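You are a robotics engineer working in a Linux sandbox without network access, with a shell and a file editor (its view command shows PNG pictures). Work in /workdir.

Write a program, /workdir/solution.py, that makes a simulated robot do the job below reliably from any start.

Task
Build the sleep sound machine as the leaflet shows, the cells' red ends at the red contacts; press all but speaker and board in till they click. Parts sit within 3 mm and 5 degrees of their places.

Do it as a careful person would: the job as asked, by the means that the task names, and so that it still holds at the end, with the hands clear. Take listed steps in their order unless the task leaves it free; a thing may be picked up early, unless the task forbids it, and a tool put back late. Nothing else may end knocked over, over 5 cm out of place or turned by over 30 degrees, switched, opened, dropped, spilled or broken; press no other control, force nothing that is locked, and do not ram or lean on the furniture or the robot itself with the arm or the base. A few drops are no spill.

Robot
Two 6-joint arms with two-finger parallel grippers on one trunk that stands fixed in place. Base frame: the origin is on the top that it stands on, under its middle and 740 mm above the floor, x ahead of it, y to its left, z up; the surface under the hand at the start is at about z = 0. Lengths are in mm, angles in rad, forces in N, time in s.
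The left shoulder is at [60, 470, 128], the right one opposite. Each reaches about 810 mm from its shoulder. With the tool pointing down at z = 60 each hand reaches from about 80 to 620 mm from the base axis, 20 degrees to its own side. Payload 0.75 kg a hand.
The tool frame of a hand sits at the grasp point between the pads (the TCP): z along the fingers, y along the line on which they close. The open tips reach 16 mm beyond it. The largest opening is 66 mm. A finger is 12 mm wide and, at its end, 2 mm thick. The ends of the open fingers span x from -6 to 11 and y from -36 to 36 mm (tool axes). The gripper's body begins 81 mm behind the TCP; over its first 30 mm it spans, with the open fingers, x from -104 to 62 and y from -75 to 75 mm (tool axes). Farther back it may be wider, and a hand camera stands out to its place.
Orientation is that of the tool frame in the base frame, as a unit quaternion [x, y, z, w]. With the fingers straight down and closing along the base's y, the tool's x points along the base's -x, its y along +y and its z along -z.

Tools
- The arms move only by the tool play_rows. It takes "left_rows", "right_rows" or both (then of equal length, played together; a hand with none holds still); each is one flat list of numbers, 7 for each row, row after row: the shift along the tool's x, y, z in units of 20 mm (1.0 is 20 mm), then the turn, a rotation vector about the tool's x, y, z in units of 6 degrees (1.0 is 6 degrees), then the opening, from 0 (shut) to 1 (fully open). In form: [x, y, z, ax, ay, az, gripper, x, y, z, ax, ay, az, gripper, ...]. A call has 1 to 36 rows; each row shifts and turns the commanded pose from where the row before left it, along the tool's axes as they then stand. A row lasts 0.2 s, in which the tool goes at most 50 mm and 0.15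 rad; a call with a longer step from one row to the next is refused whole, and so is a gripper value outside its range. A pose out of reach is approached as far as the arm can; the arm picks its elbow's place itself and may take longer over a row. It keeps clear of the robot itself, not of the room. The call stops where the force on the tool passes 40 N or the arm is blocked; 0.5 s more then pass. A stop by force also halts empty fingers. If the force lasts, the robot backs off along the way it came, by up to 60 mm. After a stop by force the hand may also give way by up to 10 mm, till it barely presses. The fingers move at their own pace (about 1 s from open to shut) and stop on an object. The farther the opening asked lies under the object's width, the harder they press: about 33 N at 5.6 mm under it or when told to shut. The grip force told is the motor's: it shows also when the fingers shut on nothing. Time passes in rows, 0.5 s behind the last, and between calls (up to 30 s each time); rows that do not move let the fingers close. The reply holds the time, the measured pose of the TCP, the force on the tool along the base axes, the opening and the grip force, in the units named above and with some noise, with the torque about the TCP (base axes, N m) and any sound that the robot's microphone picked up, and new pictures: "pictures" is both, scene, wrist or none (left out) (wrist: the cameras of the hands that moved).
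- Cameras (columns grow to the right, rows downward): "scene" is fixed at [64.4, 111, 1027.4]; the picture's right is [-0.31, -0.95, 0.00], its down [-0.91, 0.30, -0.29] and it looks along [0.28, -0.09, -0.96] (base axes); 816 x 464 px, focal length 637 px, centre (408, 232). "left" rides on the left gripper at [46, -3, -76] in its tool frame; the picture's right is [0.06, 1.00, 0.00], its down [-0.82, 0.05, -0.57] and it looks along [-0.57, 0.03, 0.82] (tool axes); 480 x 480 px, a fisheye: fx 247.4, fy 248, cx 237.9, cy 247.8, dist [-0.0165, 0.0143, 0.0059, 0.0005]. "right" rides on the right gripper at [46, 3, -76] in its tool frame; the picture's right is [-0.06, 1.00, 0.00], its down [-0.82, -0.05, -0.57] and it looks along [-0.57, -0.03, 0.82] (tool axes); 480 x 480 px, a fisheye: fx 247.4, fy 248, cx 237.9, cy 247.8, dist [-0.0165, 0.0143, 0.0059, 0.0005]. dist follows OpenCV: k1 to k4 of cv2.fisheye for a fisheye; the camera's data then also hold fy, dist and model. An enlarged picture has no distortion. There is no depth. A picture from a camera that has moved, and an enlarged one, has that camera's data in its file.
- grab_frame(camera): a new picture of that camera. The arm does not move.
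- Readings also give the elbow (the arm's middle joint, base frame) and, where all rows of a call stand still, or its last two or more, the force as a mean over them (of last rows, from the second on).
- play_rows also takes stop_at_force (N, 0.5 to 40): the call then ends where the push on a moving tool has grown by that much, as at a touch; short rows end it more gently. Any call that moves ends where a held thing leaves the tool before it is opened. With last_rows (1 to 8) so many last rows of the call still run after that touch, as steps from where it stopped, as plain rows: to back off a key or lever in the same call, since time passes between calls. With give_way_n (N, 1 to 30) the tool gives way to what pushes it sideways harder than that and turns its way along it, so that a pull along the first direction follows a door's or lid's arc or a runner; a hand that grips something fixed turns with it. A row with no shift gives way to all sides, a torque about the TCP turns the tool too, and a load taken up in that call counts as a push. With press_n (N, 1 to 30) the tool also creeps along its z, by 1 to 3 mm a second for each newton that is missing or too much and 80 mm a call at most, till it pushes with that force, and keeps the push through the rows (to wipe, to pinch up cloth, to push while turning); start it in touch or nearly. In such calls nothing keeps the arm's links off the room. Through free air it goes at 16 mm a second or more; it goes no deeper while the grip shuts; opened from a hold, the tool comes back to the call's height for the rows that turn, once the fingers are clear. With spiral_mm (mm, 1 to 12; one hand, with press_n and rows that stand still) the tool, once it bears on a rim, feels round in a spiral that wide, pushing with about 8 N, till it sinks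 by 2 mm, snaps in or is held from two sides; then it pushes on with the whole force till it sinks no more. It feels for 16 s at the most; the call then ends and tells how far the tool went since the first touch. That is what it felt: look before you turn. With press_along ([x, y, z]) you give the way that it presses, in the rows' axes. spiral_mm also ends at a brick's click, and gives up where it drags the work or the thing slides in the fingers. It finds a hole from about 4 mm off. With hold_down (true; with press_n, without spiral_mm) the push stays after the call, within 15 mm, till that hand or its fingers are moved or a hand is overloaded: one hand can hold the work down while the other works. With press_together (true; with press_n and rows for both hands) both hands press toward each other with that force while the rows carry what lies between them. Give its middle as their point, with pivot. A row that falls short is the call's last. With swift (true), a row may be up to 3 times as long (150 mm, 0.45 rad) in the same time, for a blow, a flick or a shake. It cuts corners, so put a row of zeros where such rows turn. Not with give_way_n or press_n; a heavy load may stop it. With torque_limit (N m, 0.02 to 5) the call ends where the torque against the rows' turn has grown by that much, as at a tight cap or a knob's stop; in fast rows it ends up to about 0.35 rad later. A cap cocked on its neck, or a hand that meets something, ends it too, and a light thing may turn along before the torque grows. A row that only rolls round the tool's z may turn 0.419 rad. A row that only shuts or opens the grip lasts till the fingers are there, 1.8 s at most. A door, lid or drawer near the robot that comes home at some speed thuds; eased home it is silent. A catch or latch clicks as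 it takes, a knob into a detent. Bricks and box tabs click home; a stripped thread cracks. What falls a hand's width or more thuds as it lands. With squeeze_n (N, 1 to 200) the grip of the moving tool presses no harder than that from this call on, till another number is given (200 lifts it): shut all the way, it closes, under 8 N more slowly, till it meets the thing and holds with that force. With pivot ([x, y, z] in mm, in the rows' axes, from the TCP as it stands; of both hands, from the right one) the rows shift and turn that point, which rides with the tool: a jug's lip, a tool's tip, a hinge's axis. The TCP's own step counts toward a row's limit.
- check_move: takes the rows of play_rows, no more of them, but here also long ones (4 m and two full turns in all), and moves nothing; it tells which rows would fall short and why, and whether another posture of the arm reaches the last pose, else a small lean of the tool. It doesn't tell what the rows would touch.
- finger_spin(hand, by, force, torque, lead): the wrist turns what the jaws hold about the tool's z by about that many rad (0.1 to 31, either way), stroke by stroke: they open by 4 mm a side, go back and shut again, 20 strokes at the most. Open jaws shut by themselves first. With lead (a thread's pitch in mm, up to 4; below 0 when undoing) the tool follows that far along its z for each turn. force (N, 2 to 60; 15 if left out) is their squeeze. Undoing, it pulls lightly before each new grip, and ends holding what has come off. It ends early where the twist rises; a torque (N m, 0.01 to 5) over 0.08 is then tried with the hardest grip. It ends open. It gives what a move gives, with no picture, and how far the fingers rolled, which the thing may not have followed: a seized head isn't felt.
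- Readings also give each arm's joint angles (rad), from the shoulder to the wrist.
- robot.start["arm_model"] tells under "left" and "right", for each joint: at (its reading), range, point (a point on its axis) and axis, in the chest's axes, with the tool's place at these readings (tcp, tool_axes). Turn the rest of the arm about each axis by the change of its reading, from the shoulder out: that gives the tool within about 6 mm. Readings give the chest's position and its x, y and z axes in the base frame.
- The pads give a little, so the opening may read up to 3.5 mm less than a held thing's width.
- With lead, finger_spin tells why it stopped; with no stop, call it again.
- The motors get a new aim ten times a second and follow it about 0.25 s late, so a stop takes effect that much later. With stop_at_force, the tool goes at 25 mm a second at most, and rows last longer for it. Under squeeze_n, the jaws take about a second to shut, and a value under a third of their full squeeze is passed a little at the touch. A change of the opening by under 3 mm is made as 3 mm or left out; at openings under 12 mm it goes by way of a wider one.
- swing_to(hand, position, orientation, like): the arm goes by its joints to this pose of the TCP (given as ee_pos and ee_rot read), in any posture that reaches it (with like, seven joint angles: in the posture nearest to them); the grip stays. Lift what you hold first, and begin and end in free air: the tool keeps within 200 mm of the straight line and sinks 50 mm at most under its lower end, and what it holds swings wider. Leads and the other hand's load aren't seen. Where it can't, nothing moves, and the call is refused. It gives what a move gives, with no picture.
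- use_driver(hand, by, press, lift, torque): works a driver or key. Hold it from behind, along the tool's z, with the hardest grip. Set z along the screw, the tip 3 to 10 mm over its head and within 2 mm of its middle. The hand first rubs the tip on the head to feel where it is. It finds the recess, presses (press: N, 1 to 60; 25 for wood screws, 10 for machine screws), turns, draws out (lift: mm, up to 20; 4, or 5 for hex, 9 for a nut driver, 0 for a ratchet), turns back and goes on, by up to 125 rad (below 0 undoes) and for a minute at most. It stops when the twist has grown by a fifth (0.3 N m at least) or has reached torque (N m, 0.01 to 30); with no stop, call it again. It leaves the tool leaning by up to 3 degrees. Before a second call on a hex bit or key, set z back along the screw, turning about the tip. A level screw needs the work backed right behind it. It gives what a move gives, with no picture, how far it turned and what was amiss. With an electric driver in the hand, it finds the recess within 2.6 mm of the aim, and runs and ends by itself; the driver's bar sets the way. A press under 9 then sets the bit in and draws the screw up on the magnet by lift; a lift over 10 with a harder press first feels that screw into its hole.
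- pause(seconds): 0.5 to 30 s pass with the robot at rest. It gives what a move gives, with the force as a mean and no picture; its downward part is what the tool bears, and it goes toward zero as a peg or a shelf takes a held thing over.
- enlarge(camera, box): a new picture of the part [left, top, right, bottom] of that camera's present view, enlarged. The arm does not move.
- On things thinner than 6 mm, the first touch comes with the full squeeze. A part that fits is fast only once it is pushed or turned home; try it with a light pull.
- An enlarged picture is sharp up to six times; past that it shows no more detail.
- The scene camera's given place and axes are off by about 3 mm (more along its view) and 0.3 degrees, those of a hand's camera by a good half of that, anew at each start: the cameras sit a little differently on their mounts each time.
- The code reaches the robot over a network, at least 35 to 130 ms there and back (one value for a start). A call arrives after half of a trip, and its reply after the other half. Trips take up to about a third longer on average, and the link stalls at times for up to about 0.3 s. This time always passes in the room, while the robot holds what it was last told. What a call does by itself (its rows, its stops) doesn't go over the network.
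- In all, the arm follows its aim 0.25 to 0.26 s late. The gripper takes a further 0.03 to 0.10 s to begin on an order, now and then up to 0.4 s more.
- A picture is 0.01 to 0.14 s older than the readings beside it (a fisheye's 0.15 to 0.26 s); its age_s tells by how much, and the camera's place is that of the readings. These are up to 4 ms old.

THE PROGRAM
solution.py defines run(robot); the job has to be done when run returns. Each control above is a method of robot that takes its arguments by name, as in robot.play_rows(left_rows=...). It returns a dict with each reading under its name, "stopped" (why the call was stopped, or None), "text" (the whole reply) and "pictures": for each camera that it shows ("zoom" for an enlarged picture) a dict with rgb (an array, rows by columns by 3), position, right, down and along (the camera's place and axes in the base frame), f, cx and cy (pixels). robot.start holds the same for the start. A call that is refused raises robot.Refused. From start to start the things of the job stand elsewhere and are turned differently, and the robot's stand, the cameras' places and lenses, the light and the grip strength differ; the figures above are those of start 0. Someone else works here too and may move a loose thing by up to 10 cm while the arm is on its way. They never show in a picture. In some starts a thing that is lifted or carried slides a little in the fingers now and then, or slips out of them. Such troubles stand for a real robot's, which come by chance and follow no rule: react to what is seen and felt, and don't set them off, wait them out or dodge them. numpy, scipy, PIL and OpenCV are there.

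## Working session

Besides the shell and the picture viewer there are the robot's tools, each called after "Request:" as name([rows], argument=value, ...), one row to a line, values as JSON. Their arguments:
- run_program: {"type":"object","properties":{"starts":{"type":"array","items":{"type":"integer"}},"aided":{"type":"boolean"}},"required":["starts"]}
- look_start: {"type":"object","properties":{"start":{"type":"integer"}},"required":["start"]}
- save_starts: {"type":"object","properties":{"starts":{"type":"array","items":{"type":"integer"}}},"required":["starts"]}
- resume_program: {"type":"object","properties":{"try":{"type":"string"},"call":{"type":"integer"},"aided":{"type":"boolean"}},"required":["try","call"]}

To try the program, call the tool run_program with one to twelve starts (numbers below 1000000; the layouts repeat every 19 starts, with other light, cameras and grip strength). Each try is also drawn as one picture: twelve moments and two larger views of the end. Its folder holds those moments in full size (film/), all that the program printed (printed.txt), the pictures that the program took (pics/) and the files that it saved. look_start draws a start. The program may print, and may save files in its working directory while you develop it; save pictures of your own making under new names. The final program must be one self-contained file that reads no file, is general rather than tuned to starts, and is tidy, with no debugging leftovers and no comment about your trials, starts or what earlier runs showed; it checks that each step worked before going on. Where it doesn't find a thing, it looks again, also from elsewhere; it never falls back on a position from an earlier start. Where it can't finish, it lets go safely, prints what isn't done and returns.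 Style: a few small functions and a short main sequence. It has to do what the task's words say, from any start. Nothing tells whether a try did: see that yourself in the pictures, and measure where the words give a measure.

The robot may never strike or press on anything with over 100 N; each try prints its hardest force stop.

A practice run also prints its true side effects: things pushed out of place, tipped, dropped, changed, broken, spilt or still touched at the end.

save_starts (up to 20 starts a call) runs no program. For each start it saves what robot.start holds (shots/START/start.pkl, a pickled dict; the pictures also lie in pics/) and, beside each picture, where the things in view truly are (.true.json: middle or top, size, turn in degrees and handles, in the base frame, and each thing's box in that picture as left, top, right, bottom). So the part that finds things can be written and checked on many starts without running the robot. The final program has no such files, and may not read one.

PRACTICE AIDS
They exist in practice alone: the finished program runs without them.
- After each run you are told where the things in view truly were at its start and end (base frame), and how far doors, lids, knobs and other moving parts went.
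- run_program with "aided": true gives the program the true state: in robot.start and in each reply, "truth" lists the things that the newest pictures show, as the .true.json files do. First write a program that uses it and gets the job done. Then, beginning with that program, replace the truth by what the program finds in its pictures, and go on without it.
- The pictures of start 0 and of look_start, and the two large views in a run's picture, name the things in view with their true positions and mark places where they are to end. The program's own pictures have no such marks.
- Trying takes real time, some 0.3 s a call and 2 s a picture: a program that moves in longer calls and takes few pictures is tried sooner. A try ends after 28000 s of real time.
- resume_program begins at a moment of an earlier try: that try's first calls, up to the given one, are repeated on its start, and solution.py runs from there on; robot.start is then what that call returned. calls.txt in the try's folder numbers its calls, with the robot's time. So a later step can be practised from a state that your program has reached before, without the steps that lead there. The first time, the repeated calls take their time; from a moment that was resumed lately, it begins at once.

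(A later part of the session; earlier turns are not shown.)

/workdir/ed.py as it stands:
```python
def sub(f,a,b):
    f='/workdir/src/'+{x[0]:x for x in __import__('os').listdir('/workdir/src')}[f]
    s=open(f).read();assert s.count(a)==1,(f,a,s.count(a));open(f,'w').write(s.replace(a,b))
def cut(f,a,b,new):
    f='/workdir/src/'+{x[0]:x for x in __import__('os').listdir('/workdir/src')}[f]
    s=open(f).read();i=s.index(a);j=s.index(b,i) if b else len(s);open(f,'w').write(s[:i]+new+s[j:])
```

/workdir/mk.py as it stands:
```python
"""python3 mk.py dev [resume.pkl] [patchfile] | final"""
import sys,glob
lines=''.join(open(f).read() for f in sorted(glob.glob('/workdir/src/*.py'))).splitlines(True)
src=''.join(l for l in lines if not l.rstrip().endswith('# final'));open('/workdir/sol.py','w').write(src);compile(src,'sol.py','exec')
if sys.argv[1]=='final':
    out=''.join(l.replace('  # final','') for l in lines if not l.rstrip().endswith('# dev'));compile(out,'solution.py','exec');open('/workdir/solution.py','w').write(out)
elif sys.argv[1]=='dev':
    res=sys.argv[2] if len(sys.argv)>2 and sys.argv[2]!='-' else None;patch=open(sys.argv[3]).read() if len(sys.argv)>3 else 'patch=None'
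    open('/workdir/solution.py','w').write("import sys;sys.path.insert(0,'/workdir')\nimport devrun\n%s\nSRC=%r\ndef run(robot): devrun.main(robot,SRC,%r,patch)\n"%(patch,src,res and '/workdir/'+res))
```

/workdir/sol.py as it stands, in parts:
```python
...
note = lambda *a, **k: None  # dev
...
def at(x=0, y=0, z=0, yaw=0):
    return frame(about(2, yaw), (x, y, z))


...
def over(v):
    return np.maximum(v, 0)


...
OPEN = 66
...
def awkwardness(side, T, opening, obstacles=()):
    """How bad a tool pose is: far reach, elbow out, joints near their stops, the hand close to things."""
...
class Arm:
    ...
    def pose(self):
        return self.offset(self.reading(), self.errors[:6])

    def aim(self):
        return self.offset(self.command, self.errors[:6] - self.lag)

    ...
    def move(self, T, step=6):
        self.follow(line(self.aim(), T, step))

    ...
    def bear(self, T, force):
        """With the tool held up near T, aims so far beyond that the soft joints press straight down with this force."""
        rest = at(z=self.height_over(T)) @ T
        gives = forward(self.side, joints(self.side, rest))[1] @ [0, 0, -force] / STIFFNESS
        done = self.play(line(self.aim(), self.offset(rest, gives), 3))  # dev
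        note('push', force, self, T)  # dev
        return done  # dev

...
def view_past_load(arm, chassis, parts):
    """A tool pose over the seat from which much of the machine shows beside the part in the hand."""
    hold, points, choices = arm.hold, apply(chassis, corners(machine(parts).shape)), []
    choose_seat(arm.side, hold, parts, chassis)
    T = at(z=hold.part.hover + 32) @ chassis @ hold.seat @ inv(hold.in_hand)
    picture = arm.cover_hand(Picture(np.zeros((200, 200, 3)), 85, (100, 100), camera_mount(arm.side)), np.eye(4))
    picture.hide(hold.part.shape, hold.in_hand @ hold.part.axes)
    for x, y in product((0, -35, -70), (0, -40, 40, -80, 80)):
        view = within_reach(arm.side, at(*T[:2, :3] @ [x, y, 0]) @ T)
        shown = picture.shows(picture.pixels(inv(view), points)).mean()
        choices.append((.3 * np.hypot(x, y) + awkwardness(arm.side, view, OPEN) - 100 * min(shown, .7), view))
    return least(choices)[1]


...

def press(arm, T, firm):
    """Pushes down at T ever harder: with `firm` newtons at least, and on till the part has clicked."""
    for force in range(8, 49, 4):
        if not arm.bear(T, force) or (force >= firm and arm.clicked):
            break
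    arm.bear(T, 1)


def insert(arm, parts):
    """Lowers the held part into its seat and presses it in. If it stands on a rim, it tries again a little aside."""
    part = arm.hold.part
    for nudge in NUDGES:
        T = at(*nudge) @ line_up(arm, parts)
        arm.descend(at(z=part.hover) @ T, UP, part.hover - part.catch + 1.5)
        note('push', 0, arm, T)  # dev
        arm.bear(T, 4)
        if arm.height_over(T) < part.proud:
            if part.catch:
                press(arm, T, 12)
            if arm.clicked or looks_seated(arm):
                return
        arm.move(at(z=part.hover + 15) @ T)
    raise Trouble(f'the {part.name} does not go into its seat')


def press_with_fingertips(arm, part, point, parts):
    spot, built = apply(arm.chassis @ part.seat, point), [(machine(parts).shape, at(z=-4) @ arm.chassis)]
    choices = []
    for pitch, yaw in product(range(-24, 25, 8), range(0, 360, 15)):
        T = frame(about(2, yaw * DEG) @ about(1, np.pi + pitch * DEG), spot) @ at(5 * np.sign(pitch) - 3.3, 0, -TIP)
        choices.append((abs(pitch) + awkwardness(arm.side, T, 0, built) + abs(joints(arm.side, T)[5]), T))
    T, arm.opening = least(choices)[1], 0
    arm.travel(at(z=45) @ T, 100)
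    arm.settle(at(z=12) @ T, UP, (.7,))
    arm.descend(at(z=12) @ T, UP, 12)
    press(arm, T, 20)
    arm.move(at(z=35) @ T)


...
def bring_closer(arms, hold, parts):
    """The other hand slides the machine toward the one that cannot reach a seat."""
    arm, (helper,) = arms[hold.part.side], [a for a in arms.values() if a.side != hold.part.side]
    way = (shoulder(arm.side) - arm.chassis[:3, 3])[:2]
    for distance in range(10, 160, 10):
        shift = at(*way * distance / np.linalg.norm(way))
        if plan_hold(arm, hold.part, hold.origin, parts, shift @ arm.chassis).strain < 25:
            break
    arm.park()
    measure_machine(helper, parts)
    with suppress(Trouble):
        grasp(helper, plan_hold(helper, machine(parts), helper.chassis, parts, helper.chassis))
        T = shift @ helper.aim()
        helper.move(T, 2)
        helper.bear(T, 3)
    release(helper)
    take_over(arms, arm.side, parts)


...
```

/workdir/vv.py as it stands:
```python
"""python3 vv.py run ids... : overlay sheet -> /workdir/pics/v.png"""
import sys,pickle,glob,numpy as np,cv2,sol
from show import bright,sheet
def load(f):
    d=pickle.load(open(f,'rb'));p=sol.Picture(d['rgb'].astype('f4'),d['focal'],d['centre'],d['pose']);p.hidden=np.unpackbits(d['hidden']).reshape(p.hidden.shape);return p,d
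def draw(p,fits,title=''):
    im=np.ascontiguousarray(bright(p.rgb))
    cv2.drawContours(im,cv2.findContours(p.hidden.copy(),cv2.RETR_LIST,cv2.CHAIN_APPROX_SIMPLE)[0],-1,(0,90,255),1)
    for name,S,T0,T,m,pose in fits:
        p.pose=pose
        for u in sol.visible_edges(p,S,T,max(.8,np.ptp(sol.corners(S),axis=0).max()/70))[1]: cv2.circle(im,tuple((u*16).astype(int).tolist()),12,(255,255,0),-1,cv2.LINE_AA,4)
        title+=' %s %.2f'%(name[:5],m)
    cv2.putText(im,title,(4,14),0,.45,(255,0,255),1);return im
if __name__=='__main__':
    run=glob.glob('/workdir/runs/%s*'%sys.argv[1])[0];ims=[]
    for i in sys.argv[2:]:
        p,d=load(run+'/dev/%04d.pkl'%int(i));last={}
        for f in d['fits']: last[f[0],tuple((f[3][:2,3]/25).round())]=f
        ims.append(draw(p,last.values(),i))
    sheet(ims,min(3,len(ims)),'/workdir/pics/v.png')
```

```bash
cd /workdir; sed -n 243,330p runs/035_start5/log.txt | cut -c1-150; sed -n '/===== 9/,$p' runs/035_start40/log.txt | cut -c1-220
```

```text
===== 4 call 200 t 468
  fit 203 chassis 0.63 [-0.16  1.03 -0.13 -0.19  0.27  0.46]
  fit 203 chassis 0.63 [ 0.    0.   -0.13 -0.19  0.27  0.  ]
  fit 203 chassis 0.63 [-0.   -0.   -0.13 -0.18  0.27 -0.  ]
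  match 205 cover 0.63+1.04 [ 326.  -192.5    2.4] -94
  match 205 cover 0.54+0.68 [ 458.  -129.7   -0.5] -92
  match 205 grille 0.68+0.78 [ 227.5 -130.2    3.6] -0
  match 205 cartridge 0.88+0.38 [ 256.2 -247.8    4.8] 86
  match 205 button 0.51+0.92 [ 253.1 -192.4    4. ] -0
  match 205 knob 1.03+1.04 [ 203.4 -183.5    3.6] 0
  match 205 knob 0.66+0.42 [ 330.4 -121.1   -0. ] -0
  match 205 knob 0.52+0.39 [ 349.2 -131.3    0. ] 0
  survey (290, -230) [('cover', 326, -192), ('grille', 227, -130), ('cartridge', 256, -248), ('button', 253, -192), ('knob', 203, -183)]
  plan cover 634.8 axis [ 0.41 -0.   -0.91] w 58
  match 207 cover 0.65+0.87 [ 326.2 -193.1    2.6] -94
  plan cover 634.8 axis [ 0.41 -0.   -0.91] w 58
  plan cover 438.1 axis [ 0.41 -0.   -0.91] w 58
  plan cover 241.6 axis [ 0.41 -0.   -0.91] w 58
  plan cover 92.1 axis [ 0.53 -0.   -0.85] w 58
  plan cover 11.1 axis [ 0.14 -0.   -0.99] w 58
  fit 211 chassis 0.66 [-0.38  0.35 -0.35 -0.11  0.49 -0.1 ]
  fit 211 chassis 0.66 [ 0.   -0.   -0.36 -0.1   0.49  0.  ]
  fit 211 chassis 0.66 [-0.   -0.   -0.35 -0.11  0.49 -0.  ]
  plan chassis 0.0 axis [ 0.  0. -1.] w 58
  fit 213 chassis 0.68 [ 0.29 -0.2   0.08 -0.11 -0.03 -0.01]
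   settle [ 0.68  0.16 -0.38]
   settle [ 0.26 -0.14  0.11]
   grasp [ 0.92 -1.04  0.13]
   width 57.4
  push 3 [ 6.94  9.78 -1.52] F [-1.4 11.2 10.7] 57.4
  fit 226 chassis 0.08 [-0.03  6.68 -0.19 -0.07  0.15  1.5 ]
  fit 226 chassis 0.09 [-0.71  9.68  0.34  0.07  0.01  1.1 ]
  fit 226 chassis 0.10 [-0.06  0.43  0.39 -0.09  0.04 -0.9 ]
  match 228 chassis 0.68+0.87 [236.7  81.9  -0.8] -13
  fit 231 chassis 0.61 [ 0.18 -0.52  0.04 -0.79  0.56  0.06]
  fit 231 chassis 0.61 [-0.01  0.    0.02 -0.79  0.58  0.01]
  fit 231 chassis 0.61 [-0.    0.    0.02 -0.79  0.58  0.01]
  match 233 cover 0.67+0.85 [ 327.3 -192.9    1.5] -94
  match 233 cover 0.35+0.49 [458.3 -48.3  -0.4] -94
  match 233 cover 0.34+0.29 [ 452.5 -188.7   -0.7] -92
  match 233 grille 0.69+0.76 [ 227.7 -130.6    3.3] 0
  match 233 grille 0.39+0.43 [476.9 -72.6   0.2] 0
  match 233 cartridge 0.68+0.61 [ 255.7 -248.2    4.2] 90
  match 233 cartridge 0.41+0.27 [ 484.7 -154.     0.6] 91
  match 233 button 0.43+0.62 [ 467.6 -113.9   -0.1] 0
  match 233 button 0.61+1.01 [ 253.4 -192.7    3.8] 0
  match 233 knob 1.09+1.00 [ 203.7 -184.     3.8] -0
  match 233 knob 0.49+0.53 [ 454.4 -141.4   -0.1] 0
  match 233 knob 0.53+0.51 [ 453.7 -174.8   -0.2] 0
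  survey [ 325.96 -192.48] [('cover', 327, -193), ('grille', 228, -131), ('cartridge', 256, -248), ('button', 253, -193), ('button', 468, -114), ('kno
  plan cover 105.9 axis [ 0.53 -0.   -0.85] w 58
  match 235 cover 0.67+0.91 [ 326.4 -193.4    2.5] -94
  plan cover 105.9 axis [ 0.53 -0.   -0.85] w 58
  plan cover 16.3 axis [ 0.41 -0.   -0.91] w 58
  fit 239 chassis 0.08 [ 0.72 -7.85 -0.21 -0.02  0.13 -0.21]
  fit 239 chassis 0.11 [-0.09 -5.51 -0.22  0.22  0.11  1.67]
  fit 239 chassis 0.12 [ 0.15  0.19 -0.46  0.13  0.02 -0.54]
  match 241 chassis 0.64+0.80 [236.1  79.   -1.2] -14
  fit 244 chassis 0.69 [ 0.2  -0.36 -0.71 -0.56  0.32  0.03]
  fit 244 chassis 0.69 [ 0.    0.   -0.7  -0.56  0.32 -0.  ]
  fit 244 chassis 0.69 [-0.    0.   -0.7  -0.56  0.33  0.  ]
  plan chassis 0.0 axis [ 0.  0. -1.] w 58
  fit 246 chassis 0.70 [ 0.04  0.1   0.32 -0.09  0.14 -0.04]
   settle [-1.39 -0.69  0.29]
   settle [-0.08 -0.8   0.5 ]
   grasp [ 1.29  1.24 -0.2 ]
   width 57.4
  push 3 [ 4.    9.18 -1.93] F [-4.6 15.4 13.3] 57.4
  fit 259 chassis 0.56 [ 0.35 -0.2   0.   -0.44  0.6  -0.12]
  fit 259 chassis 0.56 [ 0.    0.    0.01 -0.44  0.59  0.01]
  fit 259 chassis 0.56 [ 0.    0.    0.01 -0.44  0.59  0.01]
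  match 261 cover 0.67+0.88 [ 327.  -192.4    1.4] -94
  match 261 cover 0.34+0.48 [458.  -47.6  -0.4] -94
  match 261 cover 0.34+0.27 [ 452.4 -187.    -0.8] -92
  match 261 grille 0.71+0.73 [ 227.5 -130.3    3.7] 0
  match 261 grille 0.39+0.42 [476.6 -71.2  -0. ] 0
  match 261 cartridge 0.67+0.58 [ 255.7 -247.8    4.3] 89
  match 261 cartridge 0.38+0.29 [ 484.8 -152.3    0.5] 88
  match 261 button 0.43+0.57 [ 467.2 -113.    -0.1] 0
  match 261 button 0.59+1.01 [ 253.3 -192.5    4. ] -0
  match 261 knob 1.10+0.99 [ 203.5 -183.7    3.8] -0
  match 261 knob 0.48+0.52 [ 454.2 -140.5   -0.1] 0
  match 261 knob 0.52+0.51 [ 453.3 -174.1   -0.1] 0
  survey [ 327.31 -192.87] [('button', 468, -114), ('cover', 327, -192), ('grille', 228, -130), ('cartridge', 256, -248), ('button', 253, -192), ('kno
  plan cover 93.3 axis [ 0.53 -0.   -0.85] w 58
  match 263 cover 0.65+0.86 [ 326.2 -193.3    2.7] -94
  plan cover 93.3 axis [ 0.53 -0.   -0.85] w 58
  plan cover 13.3 axis [ 0.28 -0.   -0.96] w 58
===== 9 call 358 t 790
  match 360 knob 0.85+0.39 [ 445.5 -214.8   -0. ] 0
  match 360 knob 0.72+0.31 [ 446.  -179.9    0. ] 0
  match 360 knob 0.32+0.23 [ 449.2 -121.9    0.1] 0
  survey (290, -230) [('knob', 445, -215)]
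  plan knob 8.8 axis [-0.41  0.   -0.91] w 22
  match 362 knob 0.60+0.35 [ 427.2 -182.2   -0.5] 0
  match 362 knob 0.66+0.31 [ 416.4 -219.    -0. ] 0
  match 362 knob 0.52+0.32 [ 416.3 -220.2   -0.8] 0
  match 364 knob 0.51+0.46 [ 429.6 -208.6    0.2] 0
  match 364 knob 0.47+0.38 [ 429.8 -174.1    0.2] 0
  match 364 knob 0.55+0.40 [ 468.  -253.8   -0.4] 0
  survey [ 445.49 -214.79] []
  match 366 knob 1.05+1.04 [  67.5 -295.7   -0.6] -0
  match 366 knob 0.23+0.11 [ 106.7 -389.    -0. ] 0
  survey (130, -290) [('knob', 67, -296)]
  plan knob 8.4 axis [-0.41  0.   -0.91] w 22
  match 368 knob 0.78+0.58 [  67.9 -296.    -1. ] -0
  plan knob 8.4 axis [-0.41  0.   -0.91] w 22
  fit 370 knob 0.66 [-0.49  0.34  0.45  0.01 -0.   -0.  ]
   settle [ 1.14 -0.41 -0.97]
   settle [-0.36 -0.91 -0.76]
   grasp [0.53 0.71 0.1 ]
   width 20.6
  fit 375 knob 0.69 [ 0.4  -0.28  0.18  0.06  0.08  0.02]
  fit 375 knob 0.69 [-0.01 -0.02  0.42  0.   -0.04  0.  ]
  held [-0.31 -0.29 -0.33 -0.04  0.08 -0.04] 0.69
  fit 377 knob 0.79 [ 0.06  0.03  0.12  0.02 -0.14  0.  ]
  fit 377 knob 0.79 [ 0.01  0.    0.48  0.03 -0.24  0.01]
  held [ 0.02  0.02 -0.12 -0.02 -0.14 -0.01] 0.79
  fit 379 chassis 0.81 [ 0.59  0.49 -0.16  0.44 -0.18 -0.19]
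  fit 379 chassis 0.81 [ 0.   -0.   -0.15  0.43 -0.18  0.  ]
  fit 379 chassis 0.81 [-0.    0.   -0.16  0.44 -0.18 -0.  ]
  fit 380 knob 0.84 [ 0.04 -0.03 -0.07 -0.11 -0.25 -0.02]
  fit 380 knob 0.85 [-0.03 -0.02  0.77 -0.1   0.18 -0.02]
  held [-0.02 -0.01  0.07  0.09 -0.25  0.06] 0.84
   settle [-1.58  0.88  2.26]
   settle [-0.18 -0.21  0.61]
   settle [ 0.32  0.69 -0.09]
  fit 384 knob 0.76 [ 0.1  -0.03  0.05 -0.17 -0.34 -0.03]
  fit 384 knob 0.77 [ 0.01 -0.02  0.66 -0.17 -0.04 -0.03]
  held [-0.01 -0.   -0.06  0.14 -0.34  0.1 ] 0.76
  push 0 [-0.64  0.04  3.55 -0.   -0.15 -0.02] F [ 1.4  4.4 11. ] 20.6
  push 4 [-0.55 -0.07  3.45  0.03 -0.16 -0.17] F [ 4.1  9.  11.8] 20.6
  push 8 [-0.49  0.1   3.31  0.25 -0.04 -0.2 ] F [ 2.   8.3 16.3] 20.6
  push 12 [-0.5   0.19  3.21  0.29 -0.07 -0.45] F [ 1.9  3.  17. ] 20.6
  push 16 [-0.47 -0.06  2.45  0.43  0.14 -0.44] F [ 1.4  3.1 20.5] 20.6
  push 20 [-0.42 -0.05  2.32  0.47  0.3  -0.45] F [ 1.9  5.1 24.4] 20.6
  push 24 [-0.31  0.11  2.22  0.62  0.26 -0.42] F [-0.5  1.5 25.5] 20.6
  push 28 [-0.22  0.1   2.01  0.66  0.25 -0.57] F [-0.3  1.3 29.9] 20.6
  push 32 [-0.08  0.62  1.73  0.71  0.15 -0.55] F [ 0.7  3.8 35.5] 20.6
  push 36 [-0.09  0.61  1.63  0.75  0.14 -0.7 ] F [-0.8  1.4 37. ] 20.6
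   [395] stopped in row 2 (right hand): the force on the tool passed its limit at 44 N (the readings are from after the stop); the commanded pose is now the measured one
  push 40 [-0.34  0.38  1.99  1.03  0.22 -1.08] F [0.5 0.6 1.6] 20.6
  push 1 [ 0.59 -0.35  2.43  0.17  0.31 -0.24] F [-2.3 -5.2  3. ] 20.6
  fit 397 knob 0.77 [-0.03 -0.03 -0.19 -0.12  0.02 -0.02]
  fit 397 knob 0.76 [-0.05 -0.01  0.5  -0.12  0.15 -0.02]
  held [-0.05 -0.01  0.18  0.1   0.02  0.07] 0.77
   off [-0.35 -0.62  2.25]
  fit 402 chassis 0.65 [-0.53 -0.17  0.14  0.6   0.47  0.23]
  fit 402 chassis 0.66 [ 0.   -0.    0.14  0.6   0.47  0.  ]
  fit 402 chassis 0.65 [-0.    0.    0.14  0.6   0.47 -0.  ]
  fit 402 knob 0.98 [ 0.74 -0.56  1.02 -0.21 -0.99 -0.  ]
SEATED knob [ 0.74 -0.56  1.02 -0.21 -0.99 -0.  ] 0.98
TRUTH [('chassis', [258.0, -22.0, 17.0], -89.0, 0, [0.0, 34.0]), ('ol knob', [247.0, -43.0, 52.0], -128.0, 0, [44.0, 60.0]), ('ol knob', [248.0, -79.0, 54.0], 56.0, 0, [46.0, 62.0])]
   settle [-0.55 -1.95  1.06]
  push 8 [0.94 0.3  1.2 ] F [ 1.1 -0.7  9.9] 0.0
  push 12 [0.84 0.   1.1 ] F [ 2.4  5.1 17.5] 0.0
  push 16 [ 0.73 -0.19  1.08] F [ 0.6 -1.7 15.8] 0.0
   [409] heard: snap
  push 20 [0.73 0.21 0.08] F [ 1.8  5.2 21.8] 0.0
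  push 1 [0.73 0.21 0.28] F [-0.4 -2.2  5.4] 0.0
  fit 414 chassis 0.71 [ 0.35 -0.2   0.13  0.69  0.56 -0.25]
  fit 414 chassis 0.71 [-0.    0.    0.14  0.68  0.56 -0.  ]
  fit 414 chassis 0.71 [ 0.   -0.    0.13  0.68  0.56  0.  ]
  fit 414 knob 0.98 [ 0.4  -0.23 -0.3  -0.33 -0.96 -0.  ]
SEATED knob [ 0.4  -0.23 -0.3  -0.33 -0.96 -0.  ] 0.98
TRUTH [('chassis', [257.0, -22.0, 17.0], -89.0, 0, [0.0, 34.0]), ('ol knob', [247.0, -43.0, 52.0], -129.0, 0, [44.0, 60.0]), ('ol knob', [248.0, -79.0, 52.0], 56.0, 0, [44.0, 60.0])]
The sleep sound machine is built.
END t 902 calls 415
```

```bash
cd /workdir; sed -n '330,$p' runs/035_start5/log.txt | grep -v "match .* \(cover\|grille\|cartr\|button\|knob\)" | cut -c1-130 | head -70
```

```text
  plan cover 13.3 axis [ 0.28 -0.   -0.96] w 58
  fit 267 chassis 0.58 [ 0.54 -0.07 -0.5  -0.17  0.32 -0.18]
  fit 267 chassis 0.58 [-0.   -0.   -0.5  -0.17  0.32  0.  ]
  fit 267 chassis 0.58 [-0.   -0.   -0.5  -0.16  0.32 -0.  ]
  plan chassis 0.0 axis [ 0.  0. -1.] w 58
  fit 269 chassis 0.60 [-0.1   0.21  0.37 -0.11  0.13 -0.01]
   settle [ 1.27  0.16 -0.27]
   settle [0.97 0.66 0.22]
   grasp [0.31 0.62 0.33]
   width 57.4
  push 3 [ 3.26  7.08 -1.44] F [-4.9 14.6 12.4] 57.4
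  fit 282 chassis 0.55 [ 0.73 -2.36 -0.3  -0.4   0.67 -0.05]
  fit 282 chassis 0.55 [ 0.   -0.   -0.3  -0.4   0.67 -0.  ]
  fit 282 chassis 0.55 [ 0.    0.01 -0.28 -0.4   0.67  0.02]
  survey [ 327.02 -192.41] [('cover', 327, -193), ('grille', 228, -131), ('cartridge', 256, -248), ('button', 253, -193), ('button
  plan cover 67.9 axis [ 0.53 -0.   -0.85] w 58
  plan cover 67.9 axis [ 0.53 -0.   -0.85] w 58
  fit 288 cover 0.77 [-0.7   0.05  0.37  0.03  0.27 -0.01]
   settle [0.04 1.   6.04]
   settle [1.42 1.05 1.17]
   grasp [0.59 0.52 0.66]
   width 57.0
  fit 293 cover 0.76 [-0.24 -0.05  1.35  0.    0.32 -0.06]
  fit 293 cover 0.76 [-0.    0.    0.01  0.    0.01  0.  ]
  held [ 0.64  0.05 -1.19 -0.03 -0.32  0.06] 0.76
  fit 295 cover 0.79 [ 0.03 -0.17 -0.11 -0.17 -0.12 -0.05]
  fit 295 cover 0.79 [ 0.   -0.02 -0.01 -0.02 -0.01 -0.  ]
  held [-0.08  0.09  0.08 -0.17  0.12 -0.05] 0.79
  fit 297 chassis 0.00 [0. 0. 0. 0. 0. 0.]
  fit 297 chassis 0.00 [0. 0. 0. 0. 0. 0.]
  fit 297 chassis 0.00 [0. 0. 0. 0. 0. 0.]
  match 301 chassis 0.53+1.01 [237.3  78.5   0.2] -13
  fit 303 chassis 0.00 [0. 0. 0. 0. 0. 0.]
  fit 303 chassis 0.00 [0. 0. 0. 0. 0. 0.]
  fit 303 chassis 0.00 [0. 0. 0. 0. 0. 0.]
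  match 305 chassis 0.37+0.47 [201.1 140.1  -0.5] 77
  match 305 chassis 0.34+0.49 [167.4  45.8  -0.3] -116
  match 309 chassis 0.47+0.52 [291.7  64.    0.4] 167
  fit 311 chassis 0.24 [ 0.82 -0.63  0.12 -0.04 -0.14 -0.15]
  fit 311 chassis 0.24 [-0.02  0.03  0.22 -0.03 -0.14 -0.  ]
  fit 311 chassis 0.24 [ 0.01 -0.03  0.15 -0.05 -0.12  0.03]
cover: the chassis is not to be seen
  push 2 [ 149.57 -243.06    6.49    0.58   -0.27  -80.76] F [-1.7 -2.8  6.5] 57.0
  survey [ 327.25 -192.89] [('button', 468, -114), ('cover', 327, -194), ('grille', 228, -130), ('cartridge', 256, -248), ('button
  plan cover 67.9 axis [ 0.53 -0.   -0.85] w 58
  plan cover 67.9 axis [ 0.53 -0.   -0.85] w 58
  fit 331 cover 0.78 [ 0.41 -0.39  0.34  0.03  0.18 -0.04]
   settle [ 0.4   0.02 -0.86]
   settle [0.11 0.02 1.13]
   grasp [0.55 1.06 0.22]
   width 57.0
  fit 336 cover 0.76 [-0.05 -0.1   0.52  0.01  0.23 -0.27]
  fit 336 cover 0.76 [ 0.   -0.01  0.01 -0.01  0.   -0.  ]
  held [ 0.32  0.1  -0.42 -0.13 -0.23  0.23] 0.76
  fit 338 cover 0.81 [ 0.12 -0.13 -0.14 -0.24 -0.11 -0.04]
  fit 338 cover 0.81 [ 0.   -0.02 -0.01 -0.03 -0.   -0.  ]
  held [-0.02  0.02  0.16 -0.23  0.11 -0.09] 0.81
  fit 340 chassis 0.00 [0. 0. 0. 0. 0. 0.]
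  fit 340 chassis 0.00 [0. 0. 0. 0. 0. 0.]
  fit 340 chassis 0.00 [0. 0. 0. 0. 0. 0.]
  match 344 chassis 0.53+1.01 [237.7  78.7   0.3] -13
  fit 346 chassis 0.00 [0. 0. 0. 0. 0. 0.]
  fit 346 chassis 0.00 [0. 0. 0. 0. 0. 0.]
  fit 346 chassis 0.00 [0. 0. 0. 0. 0. 0.]
  match 348 chassis 0.37+0.48 [201.  140.   -0.4] 77
  match 348 chassis 0.34+0.50 [166.   46.4  -0.1] -118
  match 352 chassis 0.49+0.51 [292.   64.5   0.4] 167
  fit 354 chassis 0.25 [ 1.02 -0.22  0.54  0.03 -0.14 -0.19]
  fit 354 chassis 0.25 [ 0.   -0.02  0.53  0.01 -0.12  0.01]
  fit 354 chassis 0.25 [-0.02  0.03  0.58  0.02 -0.13 -0.03]
```

```bash
cd /workdir; python3 vv.py 035_start5 297 301 311
```

```text
(no output)
```

View /workdir/pics/v.png

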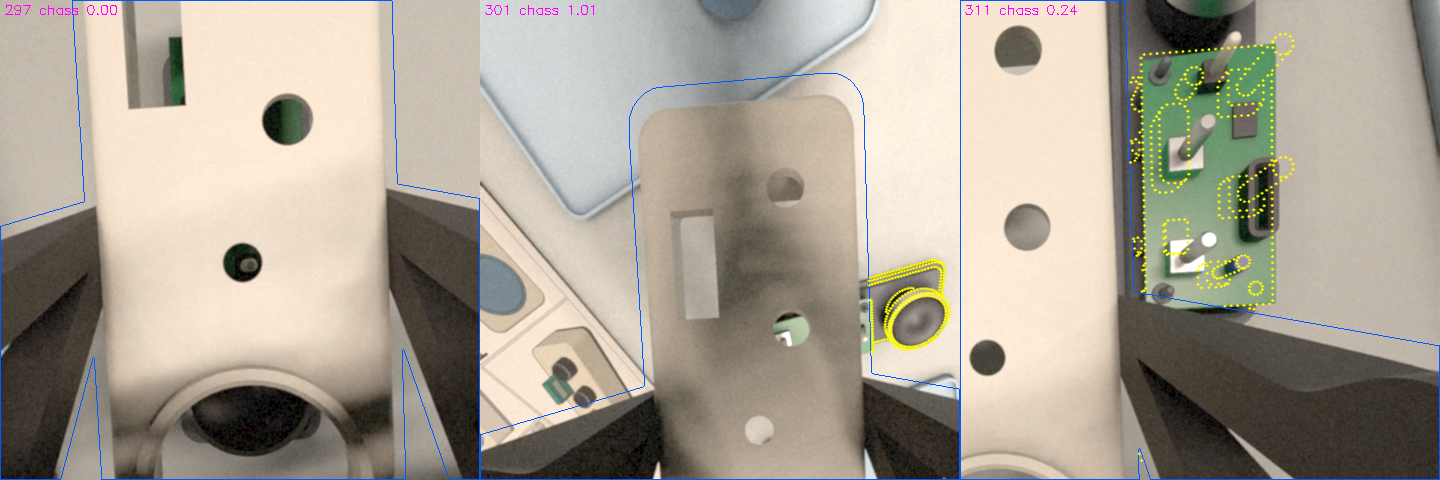

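```bash
cd /workdir; cat > p.py <<'E'
from ed import *
sub('e','''        choices.append((.3 * np.hypot(x, y) + awkwardness(arm.side, view, OPEN) - 100 * min(shown, .7), view))
''','''        hidden = 100 * over(.7 - shown) + 1000 * over(.3 - shown)
        choices.append((hidden + .3 * np.hypot(x, y) + awkwardness(arm.side, view, OPEN), view))
''')
sub('e','product((0, -35, -70), (0, -40, 40, -80, 80))','product((35, 0, -35, -70), (0, -40, 40, -80, 80))')
sub('e','''        T = shift @ helper.aim()
        helper.move(T, 2)
        helper.bear(T, 3)
''','''        goal = shift @ helper.pose()
        for share in (1, .7, .7, .7):
            helper.move(at(*share * (goal - helper.pose())[:2, 3], 2 * (share == 1)) @ helper.aim(), 2)
            note('slide', (goal - helper.pose())[:3, 3])  # dev
        helper.bear(helper.pose(), 4)
''')
sub('e','for distance in range(10, 160, 10):','for distance in range(10, 160, 3):')
sub('e','''def press(arm, T, firm):
    """Pushes down at T ever harder: with `firm` newtons at least, and on till the part has clicked."""
    for force in range(8, 49, 4):''','''def press(arm, T, firm, most):
    """Pushes down at T ever harder: with `firm` newtons at least, and on till the part has clicked."""
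    for force in range(8, most + 1, 4):''')
sub('e','press(arm, T, 12)','press(arm, T, 12, 32)')
sub('e','press(arm, T, 20)','press(arm, T, 20, 48)')
E
python3 p.py; python3 mk.py dev runs/035_start5/state4.pkl
```

```text
(no output)
```

Request:
resume_program(try="035_start5", call=200, aided=true)

```text
start 5: the program ran to its end; ended at 963 s after 225 calls; force stops 0; side effects: none; picture: runs/036_start5/film.png
truly, at the start (base frame, mm): sound machine chassis middle [242.0, 107.0, 17.0], turned -15.0 degrees; small speaker middle [222.0, 237.0, 19.0], turned -93.0 degrees; circuit board middle [346.0, 226.0, 23.0], turned -36.0 degrees; lithium cell middle [204.0, 343.0, 11.0], turned -93.0 degrees; lithium cell middle [249.0, 341.0, 11.0], turned 87.0 degrees; sound machine cover middle [324.0, -195.0, 25.0], turned -95.0 degrees; speaker grille middle [226.0, -131.0, 12.0], turned -95.0 degrees; sound cartridge middle [254.0, -249.0, 23.0], turned -95.0 degrees; power button middle [251.0, -193.0, 11.0], turned -95.0 degrees; control knob middle [202.0, -184.0, 12.0], turned -95.0 degrees; control knob middle [76.0, -319.0, 8.0], turned 20.0 degrees; leaflet middle [527.0, -12.0, 133.0], turned -92.0 degrees; cover tray middle [267.0, -190.0, 6.0], turned -95.0 degrees; cell tray middle [272.0, 287.0, 7.0], turned -93.0 degrees
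truly, at the end (base frame, mm): sound machine chassis middle [232.0, 75.0, 17.0], turned -15.0 degrees; small speaker middle [183.0, 88.0, 25.0], turned -110.0 degrees; circuit board middle [259.0, 68.0, 41.0], turned -15.0 degrees; lithium cell middle [262.0, 80.0, 17.0], turned -15.0 degrees; lithium cell middle [255.0, 55.0, 17.0], turned -15.0 degrees; sound machine cover middle [232.0, 75.0, 27.0], turned -15.0 degrees; speaker grille middle [183.0, 88.0, 49.0], turned 135.0 degrees; sound cartridge middle [272.0, 80.0, 48.0], turned 165.0 degrees; power button middle [225.0, 77.0, 51.0], turned 130.0 degrees; control knob middle [249.0, 60.0, 52.0], turned -95.0 degrees; control knob middle [283.0, 51.0, 52.0], turned -130.0 degrees; cell tray middle [272.0, 287.0, 7.0], turned -93.0 degrees; cover tray middle [264.0, -192.0, 6.0], turned -95.0 degrees
```

```bash
cd /workdir; python3 s2.py 036 | cut -c1-500; grep "slide\|plan cover" runs/036*/log.txt | tail -12; python3 mk.py dev
```

```text
## 036_start5 END t 963 calls 425 BUILT
  4 c200 held[-1.9 0.0 4.5 0 -0 -0]0.78
  6 c299 held[0.8 -0.1 2.7 0 0 0]1.02
  plan cover 197.2 axis [ 0.41 -0.   -0.91] w 58
  plan cover 141.5 axis [ 0.41 -0.   -0.91] w 58
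  plan cover 109.2 axis [ 0.53 -0.   -0.85] w 58
  plan cover 81.1 axis [ 0.53  0.   -0.85] w 58
  plan cover 51.6 axis [ 0.53  0.   -0.85] w 58
  plan cover 22.1 axis [ 0.53  0.   -0.85] w 58
   slide [-4.2  -8.96  0.7 ]
   slide [-2.48 -3.05  0.9 ]
   slide [-2.07 -1.45  0.89]
   slide [-1.77 -0.75  0.89]
  plan cover 59.1 axis [ 0.41 -0.   -0.91] w 58
  plan cover 59.1 axis [ 0.41 -0.   -0.91] w 58
```

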